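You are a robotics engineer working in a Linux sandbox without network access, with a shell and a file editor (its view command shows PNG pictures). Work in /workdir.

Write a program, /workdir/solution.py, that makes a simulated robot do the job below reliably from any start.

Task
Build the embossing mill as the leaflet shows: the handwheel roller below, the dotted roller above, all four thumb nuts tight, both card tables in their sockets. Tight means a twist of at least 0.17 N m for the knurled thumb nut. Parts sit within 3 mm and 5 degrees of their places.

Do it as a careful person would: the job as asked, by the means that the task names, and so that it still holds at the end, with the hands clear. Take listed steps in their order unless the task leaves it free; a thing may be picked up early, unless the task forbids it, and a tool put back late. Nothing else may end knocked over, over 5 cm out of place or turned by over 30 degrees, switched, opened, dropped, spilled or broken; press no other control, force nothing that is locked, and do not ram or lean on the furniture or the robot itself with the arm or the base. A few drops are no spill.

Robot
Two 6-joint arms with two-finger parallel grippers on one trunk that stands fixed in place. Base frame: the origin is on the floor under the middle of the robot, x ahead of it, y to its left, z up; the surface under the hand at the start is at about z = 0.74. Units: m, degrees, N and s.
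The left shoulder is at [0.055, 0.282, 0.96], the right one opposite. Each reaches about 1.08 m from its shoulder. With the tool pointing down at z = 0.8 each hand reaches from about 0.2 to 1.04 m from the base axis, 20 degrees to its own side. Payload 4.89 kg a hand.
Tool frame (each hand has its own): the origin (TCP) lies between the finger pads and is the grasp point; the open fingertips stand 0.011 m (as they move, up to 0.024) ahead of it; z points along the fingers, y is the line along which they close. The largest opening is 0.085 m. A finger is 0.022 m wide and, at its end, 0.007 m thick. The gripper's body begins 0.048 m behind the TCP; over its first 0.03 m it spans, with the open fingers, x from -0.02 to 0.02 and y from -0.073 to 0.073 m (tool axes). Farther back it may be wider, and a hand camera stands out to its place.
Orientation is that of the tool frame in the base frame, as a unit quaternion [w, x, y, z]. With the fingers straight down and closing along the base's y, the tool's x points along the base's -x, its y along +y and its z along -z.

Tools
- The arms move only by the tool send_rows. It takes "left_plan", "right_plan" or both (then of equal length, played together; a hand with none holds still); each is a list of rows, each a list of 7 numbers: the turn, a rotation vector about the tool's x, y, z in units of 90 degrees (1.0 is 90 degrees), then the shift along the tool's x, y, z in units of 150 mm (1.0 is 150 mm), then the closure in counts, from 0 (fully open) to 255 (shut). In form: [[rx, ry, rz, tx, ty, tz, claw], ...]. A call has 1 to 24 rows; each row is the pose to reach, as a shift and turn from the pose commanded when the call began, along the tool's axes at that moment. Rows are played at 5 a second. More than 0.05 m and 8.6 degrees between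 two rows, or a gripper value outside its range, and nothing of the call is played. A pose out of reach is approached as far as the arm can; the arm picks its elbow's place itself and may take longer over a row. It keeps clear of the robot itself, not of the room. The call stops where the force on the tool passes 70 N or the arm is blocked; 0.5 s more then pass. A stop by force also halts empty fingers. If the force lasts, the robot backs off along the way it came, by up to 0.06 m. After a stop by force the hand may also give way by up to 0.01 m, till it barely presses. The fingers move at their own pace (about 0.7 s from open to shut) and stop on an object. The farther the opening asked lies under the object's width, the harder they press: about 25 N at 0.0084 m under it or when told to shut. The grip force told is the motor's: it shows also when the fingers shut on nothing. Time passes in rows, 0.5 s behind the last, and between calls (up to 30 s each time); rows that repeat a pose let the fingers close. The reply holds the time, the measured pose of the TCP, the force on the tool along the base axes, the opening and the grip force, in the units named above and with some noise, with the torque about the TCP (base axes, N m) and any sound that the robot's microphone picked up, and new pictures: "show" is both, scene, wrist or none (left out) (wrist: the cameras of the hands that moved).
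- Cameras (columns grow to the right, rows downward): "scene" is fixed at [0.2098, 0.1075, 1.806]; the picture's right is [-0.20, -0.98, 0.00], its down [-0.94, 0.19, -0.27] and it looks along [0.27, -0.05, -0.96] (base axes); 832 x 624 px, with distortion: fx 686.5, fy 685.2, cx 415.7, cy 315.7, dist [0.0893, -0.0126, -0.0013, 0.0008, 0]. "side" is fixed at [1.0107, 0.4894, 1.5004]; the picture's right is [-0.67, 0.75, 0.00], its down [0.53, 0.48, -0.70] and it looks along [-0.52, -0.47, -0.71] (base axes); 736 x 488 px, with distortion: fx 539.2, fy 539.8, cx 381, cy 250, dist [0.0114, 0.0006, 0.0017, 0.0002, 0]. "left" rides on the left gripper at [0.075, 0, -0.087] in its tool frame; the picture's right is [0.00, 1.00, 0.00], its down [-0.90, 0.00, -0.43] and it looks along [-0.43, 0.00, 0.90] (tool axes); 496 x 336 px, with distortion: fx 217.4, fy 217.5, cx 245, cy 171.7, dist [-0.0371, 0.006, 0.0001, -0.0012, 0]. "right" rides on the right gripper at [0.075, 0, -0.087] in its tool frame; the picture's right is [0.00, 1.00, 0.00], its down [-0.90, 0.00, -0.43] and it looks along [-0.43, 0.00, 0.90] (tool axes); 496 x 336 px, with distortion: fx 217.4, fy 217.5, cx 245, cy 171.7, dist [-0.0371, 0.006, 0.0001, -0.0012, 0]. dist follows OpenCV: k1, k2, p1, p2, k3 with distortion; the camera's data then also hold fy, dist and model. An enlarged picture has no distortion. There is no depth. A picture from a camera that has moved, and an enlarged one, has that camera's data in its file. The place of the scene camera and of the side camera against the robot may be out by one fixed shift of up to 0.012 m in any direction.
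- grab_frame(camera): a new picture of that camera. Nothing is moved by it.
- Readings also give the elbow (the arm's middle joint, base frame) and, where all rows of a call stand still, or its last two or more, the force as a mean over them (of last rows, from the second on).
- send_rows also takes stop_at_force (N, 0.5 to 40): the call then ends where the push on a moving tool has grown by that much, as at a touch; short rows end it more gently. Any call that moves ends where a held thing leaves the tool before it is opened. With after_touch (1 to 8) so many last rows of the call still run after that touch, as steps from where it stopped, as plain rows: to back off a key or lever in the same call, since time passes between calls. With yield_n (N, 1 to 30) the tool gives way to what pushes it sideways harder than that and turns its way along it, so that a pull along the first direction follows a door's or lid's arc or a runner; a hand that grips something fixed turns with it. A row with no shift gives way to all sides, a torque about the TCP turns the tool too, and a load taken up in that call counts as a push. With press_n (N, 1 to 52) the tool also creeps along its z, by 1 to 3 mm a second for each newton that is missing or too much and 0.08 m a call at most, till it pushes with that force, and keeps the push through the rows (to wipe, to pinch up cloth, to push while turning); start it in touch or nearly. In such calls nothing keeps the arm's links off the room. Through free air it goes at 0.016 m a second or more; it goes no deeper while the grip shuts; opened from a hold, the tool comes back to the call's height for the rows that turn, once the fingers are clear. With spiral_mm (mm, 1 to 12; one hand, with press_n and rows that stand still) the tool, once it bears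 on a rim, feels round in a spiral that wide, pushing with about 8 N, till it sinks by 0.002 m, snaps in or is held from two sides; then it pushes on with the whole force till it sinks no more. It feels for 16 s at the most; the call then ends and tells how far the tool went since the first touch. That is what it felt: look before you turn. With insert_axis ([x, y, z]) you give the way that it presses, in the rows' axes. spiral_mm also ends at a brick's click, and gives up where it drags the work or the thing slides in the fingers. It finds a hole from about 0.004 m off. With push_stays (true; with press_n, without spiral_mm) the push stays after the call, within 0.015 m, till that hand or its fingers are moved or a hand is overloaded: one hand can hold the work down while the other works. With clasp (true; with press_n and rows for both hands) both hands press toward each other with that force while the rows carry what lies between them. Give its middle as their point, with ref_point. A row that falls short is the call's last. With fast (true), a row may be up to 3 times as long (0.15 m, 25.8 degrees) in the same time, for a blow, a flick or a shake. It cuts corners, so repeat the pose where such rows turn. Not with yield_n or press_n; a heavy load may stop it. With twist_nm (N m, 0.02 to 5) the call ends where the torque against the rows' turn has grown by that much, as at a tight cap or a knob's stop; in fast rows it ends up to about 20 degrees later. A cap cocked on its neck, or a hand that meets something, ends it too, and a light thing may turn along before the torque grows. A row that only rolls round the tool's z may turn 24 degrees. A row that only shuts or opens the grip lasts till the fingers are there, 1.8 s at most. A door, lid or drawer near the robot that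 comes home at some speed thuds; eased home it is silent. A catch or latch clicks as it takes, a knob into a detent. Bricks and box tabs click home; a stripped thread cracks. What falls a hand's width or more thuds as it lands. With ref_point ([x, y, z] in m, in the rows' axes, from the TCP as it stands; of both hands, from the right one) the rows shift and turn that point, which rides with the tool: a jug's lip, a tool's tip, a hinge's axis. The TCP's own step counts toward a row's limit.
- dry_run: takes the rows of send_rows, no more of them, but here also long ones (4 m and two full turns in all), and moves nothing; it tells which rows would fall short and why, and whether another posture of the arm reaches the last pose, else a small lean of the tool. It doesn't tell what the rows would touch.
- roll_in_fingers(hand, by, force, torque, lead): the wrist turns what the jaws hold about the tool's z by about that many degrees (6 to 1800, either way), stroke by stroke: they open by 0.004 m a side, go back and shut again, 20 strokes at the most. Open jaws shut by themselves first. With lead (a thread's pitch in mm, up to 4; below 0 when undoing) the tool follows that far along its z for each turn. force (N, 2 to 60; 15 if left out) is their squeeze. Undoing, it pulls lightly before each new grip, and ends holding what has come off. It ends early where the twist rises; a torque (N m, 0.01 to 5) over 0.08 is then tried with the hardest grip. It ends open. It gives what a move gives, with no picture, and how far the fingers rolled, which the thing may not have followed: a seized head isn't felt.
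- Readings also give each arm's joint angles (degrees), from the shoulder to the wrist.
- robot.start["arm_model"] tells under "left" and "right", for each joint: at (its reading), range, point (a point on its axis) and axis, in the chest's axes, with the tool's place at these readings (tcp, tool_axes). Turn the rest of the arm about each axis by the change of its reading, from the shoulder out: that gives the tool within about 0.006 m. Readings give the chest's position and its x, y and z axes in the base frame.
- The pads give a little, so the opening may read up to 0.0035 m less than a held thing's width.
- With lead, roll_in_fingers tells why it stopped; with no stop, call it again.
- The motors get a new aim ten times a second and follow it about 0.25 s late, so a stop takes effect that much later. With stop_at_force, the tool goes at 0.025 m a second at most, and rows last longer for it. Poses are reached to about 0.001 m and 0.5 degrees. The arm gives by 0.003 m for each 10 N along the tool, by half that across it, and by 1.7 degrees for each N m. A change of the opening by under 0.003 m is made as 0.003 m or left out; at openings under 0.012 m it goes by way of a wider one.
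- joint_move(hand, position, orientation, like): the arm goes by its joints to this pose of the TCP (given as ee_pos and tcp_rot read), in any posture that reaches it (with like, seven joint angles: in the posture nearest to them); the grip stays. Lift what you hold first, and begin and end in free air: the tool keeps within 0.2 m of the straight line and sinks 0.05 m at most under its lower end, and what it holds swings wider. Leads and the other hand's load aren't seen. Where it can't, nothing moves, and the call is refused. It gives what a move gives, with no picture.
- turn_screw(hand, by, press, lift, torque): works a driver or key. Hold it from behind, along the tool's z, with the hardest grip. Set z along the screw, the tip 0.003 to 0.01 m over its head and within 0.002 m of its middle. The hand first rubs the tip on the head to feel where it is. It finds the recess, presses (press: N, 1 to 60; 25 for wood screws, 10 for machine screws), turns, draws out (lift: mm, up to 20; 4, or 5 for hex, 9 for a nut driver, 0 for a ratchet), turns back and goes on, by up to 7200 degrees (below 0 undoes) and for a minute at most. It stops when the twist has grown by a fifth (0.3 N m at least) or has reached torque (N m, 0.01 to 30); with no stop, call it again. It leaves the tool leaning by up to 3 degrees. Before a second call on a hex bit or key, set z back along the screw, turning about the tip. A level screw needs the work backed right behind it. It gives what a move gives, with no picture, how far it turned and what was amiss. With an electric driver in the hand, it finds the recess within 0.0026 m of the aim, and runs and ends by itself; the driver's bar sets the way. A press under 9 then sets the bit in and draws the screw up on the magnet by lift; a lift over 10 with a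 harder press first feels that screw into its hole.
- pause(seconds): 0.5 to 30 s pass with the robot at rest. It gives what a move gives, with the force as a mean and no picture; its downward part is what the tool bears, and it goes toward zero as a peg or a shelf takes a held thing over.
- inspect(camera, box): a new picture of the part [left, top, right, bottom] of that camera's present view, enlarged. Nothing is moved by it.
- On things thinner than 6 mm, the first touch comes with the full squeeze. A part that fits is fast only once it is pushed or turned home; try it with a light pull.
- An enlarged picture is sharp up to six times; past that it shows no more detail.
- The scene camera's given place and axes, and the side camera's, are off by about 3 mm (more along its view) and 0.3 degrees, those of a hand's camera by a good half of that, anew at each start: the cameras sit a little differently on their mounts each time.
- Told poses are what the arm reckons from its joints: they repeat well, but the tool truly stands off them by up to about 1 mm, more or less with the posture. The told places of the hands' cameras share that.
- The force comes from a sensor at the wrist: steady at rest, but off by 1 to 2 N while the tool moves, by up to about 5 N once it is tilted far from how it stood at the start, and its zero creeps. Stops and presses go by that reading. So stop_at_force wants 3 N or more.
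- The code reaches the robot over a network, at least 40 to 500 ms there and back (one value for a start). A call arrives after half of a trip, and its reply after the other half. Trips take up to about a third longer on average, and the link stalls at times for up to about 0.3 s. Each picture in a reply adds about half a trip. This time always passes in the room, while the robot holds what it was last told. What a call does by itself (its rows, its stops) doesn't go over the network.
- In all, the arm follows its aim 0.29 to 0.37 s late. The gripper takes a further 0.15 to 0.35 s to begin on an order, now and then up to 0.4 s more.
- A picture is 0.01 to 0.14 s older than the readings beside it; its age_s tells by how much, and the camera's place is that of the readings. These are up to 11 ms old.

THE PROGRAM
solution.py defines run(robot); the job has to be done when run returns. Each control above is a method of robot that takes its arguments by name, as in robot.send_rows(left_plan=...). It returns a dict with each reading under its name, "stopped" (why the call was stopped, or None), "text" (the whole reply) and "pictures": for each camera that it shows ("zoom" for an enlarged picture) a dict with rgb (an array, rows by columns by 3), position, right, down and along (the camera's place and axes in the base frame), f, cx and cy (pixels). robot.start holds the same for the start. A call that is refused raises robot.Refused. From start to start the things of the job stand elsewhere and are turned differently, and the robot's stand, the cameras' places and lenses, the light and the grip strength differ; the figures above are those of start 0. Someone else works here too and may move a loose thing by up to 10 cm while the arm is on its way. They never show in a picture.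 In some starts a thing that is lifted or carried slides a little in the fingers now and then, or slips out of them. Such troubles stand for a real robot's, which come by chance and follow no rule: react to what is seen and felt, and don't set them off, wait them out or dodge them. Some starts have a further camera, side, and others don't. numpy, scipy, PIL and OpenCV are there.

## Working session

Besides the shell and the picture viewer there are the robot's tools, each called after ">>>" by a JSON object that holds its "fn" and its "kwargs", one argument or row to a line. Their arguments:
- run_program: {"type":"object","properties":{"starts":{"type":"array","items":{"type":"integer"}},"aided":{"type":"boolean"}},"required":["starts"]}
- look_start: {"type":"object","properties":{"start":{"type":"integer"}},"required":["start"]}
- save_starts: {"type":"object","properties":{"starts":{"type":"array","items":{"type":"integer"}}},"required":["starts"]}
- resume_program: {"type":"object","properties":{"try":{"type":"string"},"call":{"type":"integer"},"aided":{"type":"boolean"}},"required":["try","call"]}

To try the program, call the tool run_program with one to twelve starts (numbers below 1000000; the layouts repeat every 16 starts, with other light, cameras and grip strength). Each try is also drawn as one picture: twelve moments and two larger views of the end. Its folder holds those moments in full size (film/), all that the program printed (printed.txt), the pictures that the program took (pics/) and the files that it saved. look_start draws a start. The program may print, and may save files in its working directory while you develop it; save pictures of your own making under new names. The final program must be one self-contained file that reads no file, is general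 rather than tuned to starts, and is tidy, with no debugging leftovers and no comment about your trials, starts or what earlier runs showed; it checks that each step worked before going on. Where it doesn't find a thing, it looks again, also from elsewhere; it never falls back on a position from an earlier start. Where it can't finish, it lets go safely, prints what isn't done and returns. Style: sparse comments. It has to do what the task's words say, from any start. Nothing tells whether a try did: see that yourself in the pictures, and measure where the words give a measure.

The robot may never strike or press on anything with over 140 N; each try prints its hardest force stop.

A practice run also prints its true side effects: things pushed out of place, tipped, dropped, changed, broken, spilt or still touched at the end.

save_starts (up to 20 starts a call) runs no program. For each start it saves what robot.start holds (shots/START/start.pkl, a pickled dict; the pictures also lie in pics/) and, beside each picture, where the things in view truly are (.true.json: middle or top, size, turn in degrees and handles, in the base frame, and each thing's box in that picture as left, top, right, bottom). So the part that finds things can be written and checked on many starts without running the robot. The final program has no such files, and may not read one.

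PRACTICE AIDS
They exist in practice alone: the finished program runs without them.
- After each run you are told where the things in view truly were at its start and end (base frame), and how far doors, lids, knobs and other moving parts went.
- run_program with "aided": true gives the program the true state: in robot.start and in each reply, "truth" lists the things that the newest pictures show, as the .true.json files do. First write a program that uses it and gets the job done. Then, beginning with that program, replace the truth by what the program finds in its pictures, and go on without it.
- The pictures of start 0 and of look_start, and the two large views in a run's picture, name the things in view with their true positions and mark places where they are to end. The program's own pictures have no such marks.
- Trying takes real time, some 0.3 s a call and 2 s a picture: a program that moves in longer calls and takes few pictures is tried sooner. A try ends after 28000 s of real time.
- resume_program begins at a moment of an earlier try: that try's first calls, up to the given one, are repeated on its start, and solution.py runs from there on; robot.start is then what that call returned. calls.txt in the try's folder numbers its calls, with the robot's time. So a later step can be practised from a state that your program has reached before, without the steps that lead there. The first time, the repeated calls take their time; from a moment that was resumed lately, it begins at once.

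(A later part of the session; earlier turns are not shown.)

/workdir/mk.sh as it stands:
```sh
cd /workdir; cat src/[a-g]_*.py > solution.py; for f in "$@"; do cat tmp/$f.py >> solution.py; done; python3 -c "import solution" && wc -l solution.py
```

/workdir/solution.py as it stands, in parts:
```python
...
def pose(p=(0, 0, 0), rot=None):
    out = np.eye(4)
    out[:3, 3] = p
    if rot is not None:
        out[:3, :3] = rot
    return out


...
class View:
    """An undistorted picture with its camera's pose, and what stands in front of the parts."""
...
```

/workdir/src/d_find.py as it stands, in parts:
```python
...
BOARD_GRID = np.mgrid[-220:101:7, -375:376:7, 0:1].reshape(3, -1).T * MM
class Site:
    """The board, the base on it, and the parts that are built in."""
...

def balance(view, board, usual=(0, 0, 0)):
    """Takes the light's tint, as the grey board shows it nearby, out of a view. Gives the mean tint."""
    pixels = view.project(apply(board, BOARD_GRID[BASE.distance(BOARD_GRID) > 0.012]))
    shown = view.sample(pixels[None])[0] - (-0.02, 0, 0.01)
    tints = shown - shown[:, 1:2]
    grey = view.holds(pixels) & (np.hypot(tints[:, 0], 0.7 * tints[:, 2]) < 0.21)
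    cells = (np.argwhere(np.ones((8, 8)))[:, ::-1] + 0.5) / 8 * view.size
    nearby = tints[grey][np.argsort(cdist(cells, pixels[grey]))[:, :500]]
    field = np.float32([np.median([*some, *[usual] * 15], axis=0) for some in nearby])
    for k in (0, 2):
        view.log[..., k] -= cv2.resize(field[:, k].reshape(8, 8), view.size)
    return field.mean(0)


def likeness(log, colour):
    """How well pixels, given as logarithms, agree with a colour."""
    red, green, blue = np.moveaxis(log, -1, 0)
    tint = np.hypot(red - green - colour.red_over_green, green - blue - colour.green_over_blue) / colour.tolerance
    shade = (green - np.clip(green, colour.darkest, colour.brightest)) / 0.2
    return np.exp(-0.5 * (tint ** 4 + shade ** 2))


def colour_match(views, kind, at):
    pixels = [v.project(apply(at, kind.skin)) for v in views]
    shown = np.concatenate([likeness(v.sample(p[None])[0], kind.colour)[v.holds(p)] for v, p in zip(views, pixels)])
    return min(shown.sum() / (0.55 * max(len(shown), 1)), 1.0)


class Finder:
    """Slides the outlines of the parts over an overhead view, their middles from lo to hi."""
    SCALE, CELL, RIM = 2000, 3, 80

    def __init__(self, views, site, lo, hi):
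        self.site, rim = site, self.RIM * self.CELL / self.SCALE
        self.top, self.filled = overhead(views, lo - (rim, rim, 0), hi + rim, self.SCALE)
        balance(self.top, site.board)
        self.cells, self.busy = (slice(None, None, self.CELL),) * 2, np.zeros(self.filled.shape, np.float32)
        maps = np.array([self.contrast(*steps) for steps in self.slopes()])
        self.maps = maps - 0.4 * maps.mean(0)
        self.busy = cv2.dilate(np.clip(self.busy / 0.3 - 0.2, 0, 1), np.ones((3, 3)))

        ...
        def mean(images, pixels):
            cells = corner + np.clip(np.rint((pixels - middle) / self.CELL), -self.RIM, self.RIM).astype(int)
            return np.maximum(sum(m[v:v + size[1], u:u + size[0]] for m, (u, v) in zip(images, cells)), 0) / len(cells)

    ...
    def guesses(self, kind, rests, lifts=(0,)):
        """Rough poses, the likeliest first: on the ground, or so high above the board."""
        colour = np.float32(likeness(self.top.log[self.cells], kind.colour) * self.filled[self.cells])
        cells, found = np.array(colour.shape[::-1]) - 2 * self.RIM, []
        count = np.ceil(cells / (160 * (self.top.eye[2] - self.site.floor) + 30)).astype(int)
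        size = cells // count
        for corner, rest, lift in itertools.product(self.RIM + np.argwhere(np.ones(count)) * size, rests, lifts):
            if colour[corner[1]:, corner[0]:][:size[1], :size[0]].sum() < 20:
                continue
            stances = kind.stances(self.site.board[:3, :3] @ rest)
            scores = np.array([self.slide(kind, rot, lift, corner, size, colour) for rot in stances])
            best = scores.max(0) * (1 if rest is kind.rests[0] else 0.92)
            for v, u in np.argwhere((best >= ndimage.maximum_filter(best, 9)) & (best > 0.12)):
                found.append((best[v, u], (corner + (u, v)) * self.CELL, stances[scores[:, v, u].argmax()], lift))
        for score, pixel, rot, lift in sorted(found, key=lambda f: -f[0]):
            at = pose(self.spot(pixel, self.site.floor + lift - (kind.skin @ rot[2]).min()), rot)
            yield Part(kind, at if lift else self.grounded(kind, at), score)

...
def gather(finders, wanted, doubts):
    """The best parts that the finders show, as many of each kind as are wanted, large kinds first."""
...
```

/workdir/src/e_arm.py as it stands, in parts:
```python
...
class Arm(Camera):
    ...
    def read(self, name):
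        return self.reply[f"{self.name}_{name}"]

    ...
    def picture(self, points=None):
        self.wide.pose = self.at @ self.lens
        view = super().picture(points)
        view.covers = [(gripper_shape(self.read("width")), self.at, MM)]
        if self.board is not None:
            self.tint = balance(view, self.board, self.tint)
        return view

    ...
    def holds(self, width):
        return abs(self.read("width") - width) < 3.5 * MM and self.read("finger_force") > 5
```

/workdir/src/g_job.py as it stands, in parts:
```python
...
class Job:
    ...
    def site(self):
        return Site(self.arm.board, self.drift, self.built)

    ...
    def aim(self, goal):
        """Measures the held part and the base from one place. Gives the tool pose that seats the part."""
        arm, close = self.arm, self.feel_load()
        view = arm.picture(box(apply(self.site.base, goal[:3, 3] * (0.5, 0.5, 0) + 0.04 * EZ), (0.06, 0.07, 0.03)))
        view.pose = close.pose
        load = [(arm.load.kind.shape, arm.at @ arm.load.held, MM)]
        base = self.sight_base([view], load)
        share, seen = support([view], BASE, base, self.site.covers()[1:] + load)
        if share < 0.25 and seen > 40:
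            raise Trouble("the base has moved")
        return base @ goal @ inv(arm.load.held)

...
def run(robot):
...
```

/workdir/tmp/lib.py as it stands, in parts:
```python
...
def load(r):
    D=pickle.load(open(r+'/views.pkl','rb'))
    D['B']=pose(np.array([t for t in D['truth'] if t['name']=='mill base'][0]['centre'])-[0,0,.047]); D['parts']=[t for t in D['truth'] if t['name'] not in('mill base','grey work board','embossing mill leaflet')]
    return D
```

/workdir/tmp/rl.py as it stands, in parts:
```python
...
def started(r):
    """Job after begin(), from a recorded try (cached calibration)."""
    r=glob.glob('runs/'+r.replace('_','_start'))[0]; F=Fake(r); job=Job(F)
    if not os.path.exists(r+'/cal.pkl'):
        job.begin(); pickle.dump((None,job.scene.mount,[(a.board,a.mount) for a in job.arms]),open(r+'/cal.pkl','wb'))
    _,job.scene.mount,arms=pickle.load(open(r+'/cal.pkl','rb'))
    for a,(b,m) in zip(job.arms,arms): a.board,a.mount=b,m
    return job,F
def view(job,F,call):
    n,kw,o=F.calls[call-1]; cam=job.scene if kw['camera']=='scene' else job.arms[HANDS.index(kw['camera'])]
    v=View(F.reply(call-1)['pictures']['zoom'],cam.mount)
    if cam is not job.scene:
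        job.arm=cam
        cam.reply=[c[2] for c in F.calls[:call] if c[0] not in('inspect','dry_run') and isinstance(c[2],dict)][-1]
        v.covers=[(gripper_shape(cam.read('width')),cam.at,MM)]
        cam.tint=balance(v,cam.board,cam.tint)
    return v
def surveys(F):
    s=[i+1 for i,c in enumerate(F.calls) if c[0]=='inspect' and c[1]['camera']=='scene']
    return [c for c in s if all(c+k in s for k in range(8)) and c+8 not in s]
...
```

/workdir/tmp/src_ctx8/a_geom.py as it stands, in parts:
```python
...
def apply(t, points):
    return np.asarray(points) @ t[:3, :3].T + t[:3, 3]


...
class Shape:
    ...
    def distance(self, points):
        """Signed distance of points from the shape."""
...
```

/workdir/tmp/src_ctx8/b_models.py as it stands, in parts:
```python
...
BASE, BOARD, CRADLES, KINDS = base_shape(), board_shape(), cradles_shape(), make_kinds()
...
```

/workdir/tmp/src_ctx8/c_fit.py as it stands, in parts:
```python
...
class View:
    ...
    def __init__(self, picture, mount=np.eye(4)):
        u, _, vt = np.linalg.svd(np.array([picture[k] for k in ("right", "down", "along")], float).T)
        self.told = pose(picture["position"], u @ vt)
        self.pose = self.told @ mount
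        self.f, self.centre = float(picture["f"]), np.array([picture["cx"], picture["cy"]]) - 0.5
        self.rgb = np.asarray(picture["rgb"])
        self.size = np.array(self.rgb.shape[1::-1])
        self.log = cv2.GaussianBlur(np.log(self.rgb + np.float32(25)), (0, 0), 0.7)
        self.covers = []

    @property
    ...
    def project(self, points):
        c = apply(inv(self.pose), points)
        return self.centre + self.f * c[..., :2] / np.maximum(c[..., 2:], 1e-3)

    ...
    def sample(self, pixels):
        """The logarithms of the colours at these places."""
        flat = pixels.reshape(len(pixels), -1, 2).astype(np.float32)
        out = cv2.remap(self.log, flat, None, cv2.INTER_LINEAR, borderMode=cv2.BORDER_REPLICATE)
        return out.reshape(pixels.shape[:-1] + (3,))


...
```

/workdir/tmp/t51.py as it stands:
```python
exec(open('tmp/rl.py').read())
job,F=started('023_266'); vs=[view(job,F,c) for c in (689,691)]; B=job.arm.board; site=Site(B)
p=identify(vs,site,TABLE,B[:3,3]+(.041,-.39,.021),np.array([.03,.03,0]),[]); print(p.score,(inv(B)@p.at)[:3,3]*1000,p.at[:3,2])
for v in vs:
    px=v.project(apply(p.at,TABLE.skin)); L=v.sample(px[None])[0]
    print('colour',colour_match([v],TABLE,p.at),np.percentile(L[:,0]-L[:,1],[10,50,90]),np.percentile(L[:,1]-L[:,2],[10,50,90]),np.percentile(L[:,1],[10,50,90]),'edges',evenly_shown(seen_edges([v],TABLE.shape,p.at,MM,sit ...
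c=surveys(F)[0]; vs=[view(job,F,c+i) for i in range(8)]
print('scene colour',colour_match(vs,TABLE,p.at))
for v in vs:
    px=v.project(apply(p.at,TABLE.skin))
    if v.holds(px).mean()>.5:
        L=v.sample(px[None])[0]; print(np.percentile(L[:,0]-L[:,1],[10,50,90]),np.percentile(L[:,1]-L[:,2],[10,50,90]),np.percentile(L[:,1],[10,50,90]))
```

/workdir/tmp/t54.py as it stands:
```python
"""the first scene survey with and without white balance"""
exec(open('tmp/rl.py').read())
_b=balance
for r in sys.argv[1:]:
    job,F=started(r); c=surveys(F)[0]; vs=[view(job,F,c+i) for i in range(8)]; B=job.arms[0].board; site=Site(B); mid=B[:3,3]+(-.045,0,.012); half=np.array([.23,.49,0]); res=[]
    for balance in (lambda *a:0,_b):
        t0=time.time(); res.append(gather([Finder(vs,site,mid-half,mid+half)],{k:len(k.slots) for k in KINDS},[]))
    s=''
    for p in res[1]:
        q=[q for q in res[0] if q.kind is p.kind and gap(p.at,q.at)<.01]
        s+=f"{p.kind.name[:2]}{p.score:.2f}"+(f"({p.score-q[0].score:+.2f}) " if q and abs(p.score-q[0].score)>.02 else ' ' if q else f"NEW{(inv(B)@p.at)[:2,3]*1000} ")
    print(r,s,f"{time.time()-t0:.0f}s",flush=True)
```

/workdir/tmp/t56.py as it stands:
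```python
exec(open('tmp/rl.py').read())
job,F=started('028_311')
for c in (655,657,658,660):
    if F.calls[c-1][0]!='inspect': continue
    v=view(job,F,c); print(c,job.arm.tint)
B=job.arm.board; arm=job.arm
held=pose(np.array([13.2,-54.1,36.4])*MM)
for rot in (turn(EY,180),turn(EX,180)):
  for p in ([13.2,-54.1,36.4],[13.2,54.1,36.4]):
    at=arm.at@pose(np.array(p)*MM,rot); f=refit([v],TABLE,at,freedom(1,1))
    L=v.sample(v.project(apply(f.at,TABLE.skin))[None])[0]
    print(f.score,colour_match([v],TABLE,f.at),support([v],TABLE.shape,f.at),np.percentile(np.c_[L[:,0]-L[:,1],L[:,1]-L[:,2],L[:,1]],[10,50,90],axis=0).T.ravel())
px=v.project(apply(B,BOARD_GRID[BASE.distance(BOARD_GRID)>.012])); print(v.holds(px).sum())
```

```bash
cd /workdir && python3 - <<'E'
import re,glob,numpy as np
np.set_printoptions(precision=2,suppress=True,linewidth=200)
D=np.array([[float(a),float(b)] for f in glob.glob('runs/02[0-8]_*/log.txt') for a,b in re.findall(r'drift .* \[([\d.]+), ([\d.]+)\]',open(f).read())])
for lo,hi in ((0,20),(20,40),(40,60),(60,80),(80,120),(120,200),(200,999)):
    s=D[(D[:,1]>=lo)&(D[:,1]<hi),0]; print(lo,hi,len(s),np.percentile(s,[0,2,10,50]) if len(s) else '')
E
grep -l "base has moved" runs/0*/log.txt
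python3 - <<'E'
p='/workdir/src/d_find.py'; s=open(p).read()
a=s.index('def balance('); b=s.index('def likeness(')
s=s[:a]+'''def note_tints(view, board, usual=(0, 0, 0)):
    """Notes the light's tint across a view, as the grey board shows it nearby."""
    pixels = view.project(apply(board, BOARD_GRID[BASE.distance(BOARD_GRID) > 0.012]))
    shown = view.sample(pixels[None])[0] - (-0.02, 0, 0.01)
    tints = shown - shown[:, 1:2]
    grey = view.holds(pixels) & (np.hypot(tints[:, 0], 0.7 * tints[:, 2]) < 0.21)
    cells = (np.argwhere(np.ones((8, 8))) + 0.5) / 8 * view.size
    nearby = tints[grey][np.argsort(cdist(cells, pixels[grey]))[:, :500]]
    view.tints = np.float32([np.median([*some, *[usual] * 15], axis=0) for some in nearby]).reshape(8, 8, 3)


'''+s[b:]
old=s[s.index('def colour_match('):s.index('class Finder')]
s=s.replace(old,'''def coloured(view, pixels, colour):
    """The likeness at these places of a view, with or without the light's tint."""
    log, cell = view.sample(pixels), np.clip(8 * pixels / view.size, 0, 7).astype(int)
    return np.maximum(likeness(log, colour), likeness(log - view.tints[cell[..., 0], cell[..., 1]], colour))


def colour_match(views, kind, at):
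    pixels = [v.project(apply(at, kind.skin))[None] for v in views]
    shown = np.concatenate([coloured(v, p, kind.colour)[v.holds(p)] for v, p in zip(views, pixels)])
    return min(shown.sum() / (0.55 * max(len(shown), 1)), 1.0)


''')
s=s.replace("        balance(self.top, site.board)\n","        note_tints(self.top, site.board)\n")
s=s.replace('''        colour = np.float32(likeness(self.top.log[self.cells], kind.colour) * self.filled[self.cells])
''','''        pixels = np.stack(np.meshgrid(*[np.arange(0, n, self.CELL) for n in self.top.size]), -1)
        colour = np.float32(coloured(self.top, pixels, kind.colour) * self.filled[self.cells])
''')
open(p,'w').write(s)
p='/workdir/src/c_fit.py'; s=open(p).read()
s=s.replace("        self.covers = []\n","        self.covers, self.tints = [], np.zeros((8, 8, 3))\n"); open(p,'w').write(s)
p='/workdir/src/e_arm.py'; s=open(p).read()
s=s.replace('''            self.tint = balance(view, self.board, self.tint)
''','''            note_tints(view, self.board, self.tint)
            self.tint = view.tints.mean((0, 1))
'''); open(p,'w').write(s)
p='/workdir/tmp/rl.py'; s=open(p).read()
s=s.replace("cam.tint=balance(v,cam.board,cam.tint)","note_tints(v,cam.board,cam.tint); cam.tint=v.tints.mean((0,1))"); open(p,'w').write(s)
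p='/workdir/tmp/t54.py'; s=open(p).read()
s=s.replace("_b=balance","_b=note_tints").replace("for balance in","for note_tints in"); open(p,'w').write(s)
E
export OMP_NUM_THREADS=1; python3 tmp/t56.py 2>&1 | head -8 | cut -c1-80;  python3 tmp/t51.py 2>&1 | head -1; (python3 tmp/t54.py 023_266 028_309 028_311 028_329 2>&1 | tail -5) & python3 tmp/t54.py 028_348 028_362 028_364 028_371 2>&1 | tail -5; wait
```

```text
0 20 4 [0.47 0.47 0.48 0.56]
20 40 5 [0.44 0.44 0.44 0.48]
40 60 15 [0.42 0.43 0.46 0.61]
60 80 53 [0.52 0.54 0.57 0.6 ]
80 120 110 [0.48 0.53 0.6  0.66]
120 200 226 [0.46 0.55 0.59 0.67]
200 999 680 [0.5  0.55 0.61 0.71]
runs/028_start311/log.txt
657 [ 0.01  0.   -0.03]
658 [ 0.08  0.   -0.12]
660 [ 0.04  0.   -0.09]
0.3273562873806931 0.673963 (np.float64(0.4857184776796179), np.float64(72.96725
0.5533709152494105 1.0 (np.float64(0.5533709152494105), np.float64(215.904976125
0.32055057191154185 0.635514 (np.float64(0.5043957510923185), np.float64(74.8291
0.5530931133496212 1.0 (np.float64(0.5530931133496212), np.float64(215.955736170
230
0.6096414770532088 [  44.49 -393.7    20.73] [ 0.01 -0.24  0.97]
023_266 ha0.45 do0.54 ca0.50 ca0.50(+0.16) lo0.55 lo0.49 sp0.66 sp0.58 be0.65 be0.63 th0.53 th0.47 th0.43 th0.43(-0.03)  36s
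028_309 ha0.53 do0.54 ca0.59 ca0.59 lo0.73 lo0.68 sp0.69 sp0.43(+0.04) be0.69 be0.60 th0.60 th0.54 th0.52 th0.47  38s
028_311 ha0.55 do0.54 ca0.68 ca0.59 lo0.66 lo0.55 sp0.66 sp0.64 be0.67 be0.65 th0.55 th0.50 th0.50 th0.46  36s
028_329 ha0.49 do0.59 ca0.66 ca0.48 lo0.72 lo0.62 sp0.59 sp0.47 be0.68 be0.67 th0.52 th0.52 th0.47 th0.46  34s
028_348 ha0.53 do0.55(+0.04) ca0.63(+0.13) ca0.61 lo0.68 lo0.65 sp0.57 sp0.41 be0.67 be0.66 th0.56 th0.55 th0.55 th0.54  41s
028_362 ha0.57 do0.53 ca0.53 ca0.49 lo0.63 lo0.53 sp0.58 sp0.58 be0.70 be0.65 th0.66 th0.53 th0.49 th0.47  42s
028_364 ha0.47 do0.61 ca0.68 ca0.63 lo0.66 lo0.65 sp0.59 sp0.45 be0.64 be0.63 th0.64 th0.58 th0.52 th0.50  35s
028_371 ha0.47 do0.58 ca0.62 ca0.58 lo0.64 lo0.64 sp0.64 sp0.59 be0.70 be0.62 th0.65 th0.61 th0.59 th0.58  42s
```

```bash
cd /workdir && sed -i 's/if share < 0.25 and seen > 40:/if share < 0.25 and seen > 70:/' src/g_job.py && sed -i 's/np.arange(0, n, self.CELL) for n in self.top.size/np.arange(0, n, self.CELL, np.float32) for n in self.top.size/' src/d_find.py && awk 'length>120' src/*.py; cat > tmp/t57.py <<'E'
exec(open('tmp/rl.py').read())
import cProfile,pstats,resource
job,F=started('028_309'); c=surveys(F)[0]; vs=[view(job,F,c+i) for i in range(8)]; B=job.arms[0].board; site=Site(B); mid=B[:3,3]+(-.045,0,.012); half=np.array([.23,.49,0])
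cProfile.run('P=gather([Finder(vs,site,mid-half,mid+half)],{k:len(k.slots) for k in KINDS},[])','tmp/prof'); pstats.Stats('tmp/prof').sort_stats('cumtime').print_stats('coloured|note_tints|gather|slide',5); print(len(P),resource.getrusage(0).ru_maxrss/1e3)
E
OMP_NUM_THREADS=1 python3 tmp/t57.py 2>&1 | grep -v "^$" | tail -7 | cut -c1-130; python3 - <<'E'
import re
s=open('/workdir/runs/028_start311/log.txt').read()
E
sed -n '/^def note_tints/,/^class Finder/p' src/d_find.py
```

```text
   List reduced from 327 to 4 due to restriction <'coloured|note_tints|gather|slide'>
   ncalls  tottime  percall  cumtime  percall filename:lineno(function)
        1    0.005    0.005   24.327   24.327 <string>:809(gather)
     8442    1.128    0.000   15.815    0.002 <string>:729(slide)
       91    0.088    0.001    0.271    0.003 <string>:673(coloured)
        1    0.006    0.006    0.036    0.036 <string>:654(note_tints)
14 364.128
def note_tints(view, board, usual=(0, 0, 0)):
    """Notes the light's tint across a view, as the grey board shows it nearby."""
    pixels = view.project(apply(board, BOARD_GRID[BASE.distance(BOARD_GRID) > 0.012]))
    shown = view.sample(pixels[None])[0] - (-0.02, 0, 0.01)
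    tints = shown - shown[:, 1:2]
    grey = view.holds(pixels) & (np.hypot(tints[:, 0], 0.7 * tints[:, 2]) < 0.21)
    cells = (np.argwhere(np.ones((8, 8))) + 0.5) / 8 * view.size
    nearby = tints[grey][np.argsort(cdist(cells, pixels[grey]))[:, :500]]
    view.tints = np.float32([np.median([*some, *[usual] * 15], axis=0) for some in nearby]).reshape(8, 8, 3)


def likeness(log, colour):
    """How well pixels, given as logarithms, agree with a colour."""
    red, green, blue = np.moveaxis(log, -1, 0)
    tint = np.hypot(red - green - colour.red_over_green, green - blue - colour.green_over_blue) / colour.tolerance
    shade = (green - np.clip(green, colour.darkest, colour.brightest)) / 0.2
    return np.exp(-0.5 * (tint ** 4 + shade ** 2))


def coloured(view, pixels, colour):
    """The likeness at these places of a view, with or without the light's tint."""
    log, cell = view.sample(pixels), np.clip(8 * pixels / view.size, 0, 7).astype(int)
    return np.maximum(likeness(log, colour), likeness(log - view.tints[cell[..., 0], cell[..., 1]], colour))


def colour_match(views, kind, at):
    pixels = [v.project(apply(at, kind.skin))[None] for v in views]
    shown = np.concatenate([coloured(v, p, kind.colour)[v.holds(p)] for v, p in zip(views, pixels)])
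    return min(shown.sum() / (0.55 * max(len(shown), 1)), 1.0)


class Finder:
```

```bash
cd /workdir && ./mk.sh && python3 - <<'E'
import pickle,numpy as np, solution as S
st=pickle.load(open('shots/0/start.pkl','rb')); v=S.View(st['pictures']['left'])
S.note_tints(v,S.pose((5,5,5)),np.array([.1,0,.1])); print(v.tints.shape,v.tints.mean((0,1)))
E
grep -n "DEV\|open(\|pickle" solution.py | head; cp solution.py tmp/final_v1.py; rm -rf runs/022_*/pics
```

```text
1736 solution.py
(8, 8, 3) [0.09999994 0.         0.09999994]
```

>>> {"fn": "run_program", "kwargs": {
  "starts": [400,401,402,403,404,405,406,407]
}}

```text
start 400: the program ran to its end; ended at 1383 s after 667 calls; force stops 0; side effects: none; picture: runs/029_start400/film.png
truly, at the start (base frame, m): lower bearing block middle [0.677, 0.022, 0.759], turned 172.0 degrees; lower bearing block middle [0.54, -0.353, 0.756], turned 112.0 degrees; spacer block middle [0.593, 0.213, 0.762], turned -64.0 degrees; spacer block middle [0.387, 0.04, 0.762], turned 85.0 degrees; bearing cap middle [0.539, 0.379, 0.757], turned 54.0 degrees; bearing cap middle [0.453, -0.225, 0.757], turned 71.0 degrees; handwheel roller middle [0.437, -0.091, 0.775], turned -90.0 degrees; dotted roller middle [0.437, 0.155, 0.775], turned -90.0 degrees; card table middle [0.623, 0.417, 0.772], turned -85.0 degrees; card table middle [0.636, -0.257, 0.772], turned -93.0 degrees; knurled thumb nut middle [0.567, 0.298, 0.755], turned -166.0 degrees; knurled thumb nut middle [0.683, 0.276, 0.755], turned 77.0 degrees; knurled thumb nut middle [0.51, 0.192, 0.755], turned -136.0 degrees; knurled thumb nut middle [0.694, -0.207, 0.751], turned 165.0 degrees; mill base middle [0.582, 0.04, 0.796], turned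 -90.0 degrees; grey work board middle [0.522, 0.04, 0.759], turned -90.0 degrees
truly, at the end (base frame, m): lower bearing block middle [0.582, 0.11, 0.776], turned 90.0 degrees; lower bearing block middle [0.581, -0.03, 0.776], turned -90.0 degrees; spacer block middle [0.582, 0.11, 0.8], turned 90.0 degrees; spacer block middle [0.581, -0.031, 0.8], turned 90.0 degrees; bearing cap middle [0.581, 0.11, 0.821], turned 91.0 degrees; bearing cap middle [0.582, -0.03, 0.821], turned 90.0 degrees; handwheel roller middle [0.582, 0.024, 0.786], turned -90.0 degrees; dotted roller middle [0.582, 0.04, 0.812], turned -90.0 degrees; card table middle [0.54, 0.04, 0.79], turned -90.0 degrees; card table middle [0.624, 0.04, 0.79], turned -90.0 degrees; knurled thumb nut middle [0.554, 0.11, 0.835], turned -173.0 degrees; knurled thumb nut middle [0.554, -0.03, 0.835], turned 71.0 degrees; knurled thumb nut middle [0.61, 0.11, 0.835], turned -144.0 degrees; knurled thumb nut middle [0.61, -0.03, 0.835], turned 162.0 degrees
stopped in row 6 (right hand): the held thing left the tool; the commanded pose is now the measured one; trying again
stopped in row 5 (right hand): the held thing left the tool; the commanded pose is now the measured one; trying again
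all parts are fitted and the nuts are tight

start 401: the program ran to its end; ended at 1216 s after 646 calls; force stops 0; side effects: none; picture: runs/029_start401/film.png
truly, at the start (base frame, m): lower bearing block middle [0.284, 0.044, 0.759], turned 83.0 degrees; lower bearing block middle [0.452, -0.215, 0.759], turned -90.0 degrees; spacer block middle [0.452, 0.185, 0.762], turned -90.0 degrees; spacer block middle [0.446, -0.083, 0.762], turned -74.0 degrees; bearing cap middle [0.521, 0.241, 0.757], turned 124.0 degrees; bearing cap middle [0.484, -0.175, 0.757], turned 80.0 degrees; handwheel roller middle [0.337, -0.091, 0.775], turned -90.0 degrees; dotted roller middle [0.337, 0.155, 0.775], turned -90.0 degrees; card table middle [0.557, 0.383, 0.772], turned -11.0 degrees; card table middle [0.527, -0.296, 0.772], turned 36.0 degrees; knurled thumb nut middle [0.381, 0.203, 0.755], turned -108.0 degrees; knurled thumb nut middle [0.369, 0.352, 0.755], turned -37.0 degrees; knurled thumb nut middle [0.393, -0.256, 0.755], turned 88.0 degrees; knurled thumb nut middle [0.325, -0.249, 0.755], turned 9.0 degrees; embossing mill leaflet middle [0.729, 0.014, 0.873], turned -85.0 degrees; mill base middle [0.482, 0.04, 0.796], turned -90.0 degrees
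truly, at the end (base frame, m): lower bearing block middle [0.482, 0.11, 0.776], turned 90.0 degrees; lower bearing block middle [0.482, -0.031, 0.776], turned -90.0 degrees; spacer block middle [0.482, -0.03, 0.8], turned -90.0 degrees; spacer block middle [0.482, 0.11, 0.8], turned -90.0 degrees; bearing cap middle [0.482, 0.11, 0.821], turned 90.0 degrees; bearing cap middle [0.483, -0.03, 0.821], turned -89.0 degrees; handwheel roller middle [0.482, 0.023, 0.786], turned -90.0 degrees; dotted roller middle [0.482, 0.04, 0.812], turned -90.0 degrees; card table middle [0.44, 0.04, 0.79], turned -90.0 degrees; card table middle [0.524, 0.04, 0.79], turned 90.0 degrees; knurled thumb nut middle [0.51, 0.11, 0.835], turned -119.0 degrees; knurled thumb nut middle [0.454, 0.11, 0.835], turned -51.0 degrees; knurled thumb nut middle [0.454, -0.03, 0.835], turned 86.0 degrees; knurled thumb nut middle [0.51, -0.03, 0.835], turned -2.0 degrees
all parts are fitted and the nuts are tight

start 402: the program ran to its end; ended at 1302 s after 629 calls; force stops 0; side effects: none; picture: runs/029_start402/film.png
truly, at the start (base frame, m): lower bearing block middle [0.677, 0.386, 0.759], turned -165.0 degrees; lower bearing block middle [0.621, -0.141, 0.759], turned 9.0 degrees; spacer block middle [0.332, 0.149, 0.75], turned -3.0 degrees; spacer block middle [0.559, 0.166, 0.762], turned -77.0 degrees; bearing cap middle [0.562, 0.281, 0.757], turned -98.0 degrees; bearing cap middle [0.467, -0.272, 0.757], turned 52.0 degrees; handwheel roller middle [0.374, -0.179, 0.767], turned -78.0 degrees; dotted roller middle [0.437, 0.155, 0.775], turned -90.0 degrees; card table middle [0.502, 0.359, 0.772], turned 12.0 degrees; card table middle [0.575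, -0.319, 0.772], turned 96.0 degrees; knurled thumb nut middle [0.472, 0.262, 0.755], turned 8.0 degrees; knurled thumb nut middle [0.484, 0.085, 0.755], turned 41.0 degrees; knurled thumb nut middle [0.662, -0.351, 0.749], turned 116.0 degrees; knurled thumb nut middle [0.396, 0.051, 0.755], turned 19.0 degrees; mill base middle [0.582, 0.04, 0.796], turned -90.0 degrees; embossing mill leaflet middle [0.835, 0.003, 0.873], turned -88.0 degrees
truly, at the end (base frame, m): lower bearing block middle [0.582, 0.11, 0.776], turned -90.0 degrees; lower bearing block middle [0.582, -0.031, 0.776], turned 90.0 degrees; spacer block middle [0.582, -0.03, 0.8], turned 90.0 degrees; spacer block middle [0.582, 0.109, 0.8], turned -90.0 degrees; bearing cap middle [0.582, 0.11, 0.821], turned -90.0 degrees; bearing cap middle [0.583, -0.03, 0.821], turned -90.0 degrees; handwheel roller middle [0.582, 0.024, 0.786], turned -90.0 degrees; dotted roller middle [0.582, 0.039, 0.812], turned 90.0 degrees; card table middle [0.624, 0.04, 0.79], turned 90.0 degrees; card table middle [0.54, 0.04, 0.79], turned 90.0 degrees; knurled thumb nut middle [0.554, 0.11, 0.835], turned -7.0 degrees; knurled thumb nut middle [0.61, 0.11, 0.835], turned 8.0 degrees; knurled thumb nut middle [0.61, -0.03, 0.835], turned 33.0 degrees; knurled thumb nut middle [0.554, -0.03, 0.835], turned 7.0 degrees; embossing mill leaflet middle [0.835, 0.003, 0.873], turned -88.0 degrees
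the thumb nut has moved; trying again
all parts are fitted and the nuts are tight

start 403: the program ran to its end; ended at 1364 s after 721 calls; force stops 0; side effects: none; picture: runs/029_start403/film.png
truly, at the start (base frame, m): lower bearing block middle [0.605, 0.331, 0.759], turned -13.0 degrees; lower bearing block middle [0.679, -0.209, 0.759], turned 77.0 degrees; spacer block middle [0.516, 0.014, 0.762], turned -56.0 degrees; spacer block middle [0.776, -0.286, 0.762], turned 15.0 degrees; bearing cap middle [0.672, 0.213, 0.757], turned -65.0 degrees; bearing cap middle [0.747, -0.12, 0.757], turned 124.0 degrees; handwheel roller middle [0.49, -0.149, 0.767], turned 99.0 degrees; dotted roller middle [0.537, 0.155, 0.775], turned -90.0 degrees; card table middle [0.732, 0.354, 0.772], turned -92.0 degrees; card table middle [0.653, -0.299, 0.772], turned 165.0 degrees; knurled thumb nut middle [0.556, 0.272, 0.755], turned -95.0 degrees; knurled thumb nut middle [0.718, 0.266, 0.755], turned -178.0 degrees; knurled thumb nut middle [0.557, -0.243, 0.755], turned 96.0 degrees; knurled thumb nut middle [0.592, -0.065, 0.755], turned -100.0 degrees; mill base middle [0.682, 0.04, 0.796], turned -90.0 degrees; grey work board middle [0.622, 0.04, 0.759], turned -90.0 degrees
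truly, at the end (base frame, m): lower bearing block middle [0.682, 0.11, 0.776], turned -90.0 degrees; lower bearing block middle [0.682, -0.03, 0.776], turned 90.0 degrees; spacer block middle [0.682, 0.111, 0.8], turned 90.0 degrees; spacer block middle [0.682, -0.03, 0.8], turned 90.0 degrees; bearing cap middle [0.682, 0.111, 0.821], turned -90.0 degrees; bearing cap middle [0.682, -0.03, 0.821], turned 90.0 degrees; handwheel roller middle [0.682, 0.023, 0.786], turned -90.0 degrees; dotted roller middle [0.682, 0.039, 0.812], turned -90.0 degrees; card table middle [0.724, 0.04, 0.79], turned -89.0 degrees; card table middle [0.64, 0.041, 0.79], turned 90.0 degrees; knurled thumb nut middle [0.71, 0.11, 0.835], turned -118.0 degrees; knurled thumb nut middle [0.654, 0.11, 0.835], turned 88.0 degrees; knurled thumb nut middle [0.654, -0.03, 0.835], turned 84.0 degrees; knurled thumb nut middle [0.71, -0.03, 0.835], turned -130.0 degrees
stopped in row 5 (left hand): the held thing left the tool; the commanded pose is now the measured one; trying again
stopped in row 5 (left hand): the held thing left the tool; the commanded pose is now the measured one; trying again
stopped in row 5 (right hand): the held thing left the tool; the commanded pose is now the measured one; trying again
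all parts are fitted and the nuts are tight

start 404: the program ran to its end; ended at 1436 s after 618 calls; force stops 0; side effects: none; picture: runs/029_start404/film.png
truly, at the start (base frame, m): lower bearing block middle [0.393, 0.32, 0.759], turned -64.0 degrees; lower bearing block middle [0.511, -0.248, 0.759], turned 8.0 degrees; spacer block middle [0.502, 0.451, 0.75], turned 83.0 degrees; spacer block middle [0.477, -0.127, 0.762], turned -166.0 degrees; bearing cap middle [0.326, 0.205, 0.757], turned 168.0 degrees; bearing cap middle [0.445, -0.305, 0.757], turned 10.0 degrees; handwheel roller middle [0.331, 0.02, 0.767], turned 87.0 degrees; dotted roller middle [0.387, 0.155, 0.775], turned -90.0 degrees; card table middle [0.499, 0.271, 0.772], turned 60.0 degrees; card table middle [0.33, -0.194, 0.772], turned -1.0 degrees; knurled thumb nut middle [0.428, 0.127, 0.755], turned -120.0 degrees; knurled thumb nut middle [0.647, 0.386, 0.749], turned 7.0 degrees; knurled thumb nut middle [0.632, -0.245, 0.755], turned -158.0 degrees; knurled thumb nut middle [0.418, -0.071, 0.755], turned 30.0 degrees; embossing mill leaflet middle [0.797, 0.006, 0.873], turned -79.0 degrees; mill base middle [0.532, 0.04, 0.796], turned -90.0 degrees
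truly, at the end (base frame, m): lower bearing block middle [0.533, 0.11, 0.776], turned -90.0 degrees; lower bearing block middle [0.532, -0.03, 0.776], turned 90.0 degrees; spacer block middle [0.532, 0.11, 0.8], turned 90.0 degrees; spacer block middle [0.531, -0.03, 0.8], turned -90.0 degrees; bearing cap middle [0.532, 0.11, 0.821], turned -90.0 degrees; bearing cap middle [0.531, -0.03, 0.821], turned 90.0 degrees; handwheel roller middle [0.532, 0.024, 0.786], turned -90.0 degrees; dotted roller middle [0.532, 0.039, 0.812], turned -90.0 degrees; card table middle [0.574, 0.04, 0.79], turned 90.0 degrees; card table middle [0.49, 0.04, 0.79], turned -90.0 degrees; knurled thumb nut middle [0.504, 0.11, 0.835], turned -129.0 degrees; knurled thumb nut middle [0.56, 0.11, 0.835], turned 9.0 degrees; knurled thumb nut middle [0.56, -0.03, 0.835], turned -171.0 degrees; knurled thumb nut middle [0.504, -0.03, 0.835], turned 21.0 degrees; embossing mill leaflet middle [0.797, 0.006, 0.873], turned -79.0 degrees
all parts are fitted and the nuts are tight

start 405: the program ran to its end; ended at 1604 s after 670 calls; force stops 0; side effects: none; picture: runs/029_start405/film.png
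truly, at the start (base frame, m): lower bearing block middle [0.627, 0.248, 0.759], turned 77.0 degrees; lower bearing block middle [0.481, -0.237, 0.759], turned -41.0 degrees; spacer block middle [0.552, 0.185, 0.762], turned -90.0 degrees; spacer block middle [0.637, -0.369, 0.75], turned 75.0 degrees; bearing cap middle [0.483, -0.067, 0.757], turned 179.0 degrees; bearing cap middle [0.585, -0.203, 0.757], turned -21.0 degrees; handwheel roller middle [0.437, -0.091, 0.775], turned -90.0 degrees; dotted roller middle [0.437, 0.155, 0.775], turned -90.0 degrees; card table middle [0.589, 0.386, 0.772], turned 173.0 degrees; card table middle [0.555, -0.317, 0.772], turned 88.0 degrees; knurled thumb nut middle [0.389, 0.1, 0.755], turned 11.0 degrees; knurled thumb nut middle [0.483, 0.376, 0.755], turned 162.0 degrees; knurled thumb nut middle [0.673, -0.205, 0.755], turned 90.0 degrees; knurled thumb nut middle [0.385, -0.013, 0.755], turned -26.0 degrees; mill base middle [0.582, 0.04, 0.796], turned -90.0 degrees; grey work board middle [0.522, 0.04, 0.759], turned -90.0 degrees
truly, at the end (base frame, m): lower bearing block middle [0.582, 0.111, 0.776], turned 90.0 degrees; lower bearing block middle [0.582, -0.029, 0.776], turned -90.0 degrees; spacer block middle [0.582, 0.11, 0.8], turned -90.0 degrees; spacer block middle [0.582, -0.03, 0.8], turned -90.0 degrees; bearing cap middle [0.583, -0.029, 0.821], turned -90.0 degrees; bearing cap middle [0.581, 0.11, 0.821], turned -90.0 degrees; handwheel roller middle [0.582, 0.026, 0.786], turned -90.0 degrees; dotted roller middle [0.582, 0.04, 0.812], turned -90.0 degrees; card table middle [0.54, 0.041, 0.79], turned 91.0 degrees; card table middle [0.624, 0.04, 0.79], turned 90.0 degrees; knurled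 thumb nut middle [0.61, 0.111, 0.835], turned 4.0 degrees; knurled thumb nut middle [0.554, 0.111, 0.835], turned 160.0 degrees; knurled thumb nut middle [0.554, -0.029, 0.835], turned 75.0 degrees; knurled thumb nut middle [0.61, -0.029, 0.835], turned -34.0 degrees
the spacer block isn't where it seemed to be; trying again
stopped in row 4 (right hand): the held thing left the tool; the commanded pose is now the measured one; trying again
all parts are fitted and the nuts are tight

start 406: the program ran to its end; ended at 1323 s after 627 calls; force stops 0; side effects: none; picture: runs/029_start406/film.png
truly, at the start (base frame, m): lower bearing block middle [0.479, 0.205, 0.759], turned 4.0 degrees; lower bearing block middle [0.619, -0.216, 0.759], turned 116.0 degrees; spacer block middle [0.693, 0.307, 0.761], turned -97.0 degrees; spacer block middle [0.594, -0.353, 0.76], turned -44.0 degrees; bearing cap middle [0.385, 0.157, 0.757], turned -1.0 degrees; bearing cap middle [0.536, -0.119, 0.757], turned -147.0 degrees; handwheel roller middle [0.437, -0.091, 0.775], turned -90.0 degrees; dotted roller middle [0.437, 0.155, 0.775], turned -90.0 degrees; card table middle [0.559, 0.437, 0.769], turned -112.0 degrees; card table middle [0.471, -0.263, 0.772], turned 161.0 degrees; knurled thumb nut middle [0.391, 0.049, 0.755], turned -89.0 degrees; knurled thumb nut middle [0.677, 0.079, 0.755], turned -56.0 degrees; knurled thumb nut middle [0.361, -0.037, 0.755], turned -119.0 degrees; knurled thumb nut middle [0.699, -0.236, 0.746], turned 45.0 degrees; mill base middle [0.582, 0.04, 0.796], turned -90.0 degrees; grey work board middle [0.522, 0.04, 0.759], turned -90.0 degrees
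truly, at the end (base frame, m): lower bearing block middle [0.582, 0.111, 0.776], turned -90.0 degrees; lower bearing block middle [0.582, -0.029, 0.776], turned 90.0 degrees; spacer block middle [0.582, 0.111, 0.8], turned -90.0 degrees; spacer block middle [0.583, -0.029, 0.8], turned -90.0 degrees; bearing cap middle [0.582, 0.111, 0.821], turned -90.0 degrees; bearing cap middle [0.582, -0.029, 0.821], turned 90.0 degrees; handwheel roller middle [0.582, 0.025, 0.786], turned -90.0 degrees; dotted roller middle [0.583, 0.041, 0.812], turned -90.0 degrees; card table middle [0.625, 0.042, 0.79], turned -90.0 degrees; card table middle [0.541, 0.042, 0.79], turned 90.0 degrees; knurled thumb nut middle [0.611, 0.111, 0.835], turned -98.0 degrees; knurled thumb nut middle [0.555, -0.029, 0.835], turned -63.0 degrees; knurled thumb nut middle [0.611, -0.029, 0.835], turned -134.0 degrees; knurled thumb nut middle [0.555, 0.111, 0.835], turned 40.0 degrees
stopped in row 1 (right hand): the held thing left the tool; the commanded pose is now the measured one; trying again
all parts are fitted and the nuts are tight

start 407: the program ran to its end; ended at 1320 s after 662 calls; force stops 0; side effects: none; picture: runs/029_start407/film.png
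truly, at the start (base frame, m): lower bearing block middle [0.552, 0.183, 0.759], turned -99.0 degrees; lower bearing block middle [0.698, -0.227, 0.757], turned 78.0 degrees; spacer block middle [0.358, 0.103, 0.762], turned -118.0 degrees; spacer block middle [0.659, -0.295, 0.762], turned -109.0 degrees; bearing cap middle [0.355, 0.197, 0.756], turned 123.0 degrees; bearing cap middle [0.519, -0.126, 0.757], turned -90.0 degrees; handwheel roller middle [0.437, -0.091, 0.775], turned -90.0 degrees; dotted roller middle [0.437, 0.155, 0.775], turned -90.0 degrees; card table middle [0.574, 0.356, 0.772], turned -45.0 degrees; card table middle [0.537, -0.318, 0.772], turned 131.0 degrees; knurled thumb nut middle [0.439, 0.293, 0.755], turned -23.0 degrees; knurled thumb nut middle [0.686, 0.409, 0.755], turned 126.0 degrees; knurled thumb nut middle [0.623, -0.085, 0.755], turned 2.0 degrees; knurled thumb nut middle [0.482, 0.094, 0.755], turned 92.0 degrees; mill base middle [0.582, 0.04, 0.796], turned -90.0 degrees; grey work board middle [0.522, 0.04, 0.759], turned -90.0 degrees
truly, at the end (base frame, m): lower bearing block middle [0.582, 0.11, 0.776], turned -90.0 degrees; lower bearing block middle [0.582, -0.03, 0.776], turned 90.0 degrees; spacer block middle [0.582, 0.11, 0.8], turned 90.0 degrees; spacer block middle [0.582, -0.03, 0.8], turned 90.0 degrees; bearing cap middle [0.582, 0.11, 0.821], turned 90.0 degrees; bearing cap middle [0.582, -0.03, 0.821], turned 90.0 degrees; handwheel roller middle [0.582, 0.024, 0.786], turned -90.0 degrees; dotted roller middle [0.582, 0.039, 0.812], turned -90.0 degrees; card table middle [0.54, 0.04, 0.79], turned -91.0 degrees; card table middle [0.625, 0.04, 0.79], turned 90.0 degrees; knurled thumb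 nut middle [0.554, -0.03, 0.835], turned -20.0 degrees; knurled thumb nut middle [0.554, 0.11, 0.835], turned 123.0 degrees; knurled thumb nut middle [0.61, -0.03, 0.835], turned 39.0 degrees; knurled thumb nut middle [0.61, 0.11, 0.835], turned 84.0 degrees
stopped in row 4 (left hand): the held thing left the tool; the commanded pose is now the measured one; trying again
stopped in row 5 (right hand): the held thing left the tool; the commanded pose is now the measured one; trying again
all parts are fitted and the nuts are tight
```

```bash
cd /workdir; cmp solution.py tmp/final_v1.py && echo same; rm -rf runs/023_*/pics
```

```text
same
```

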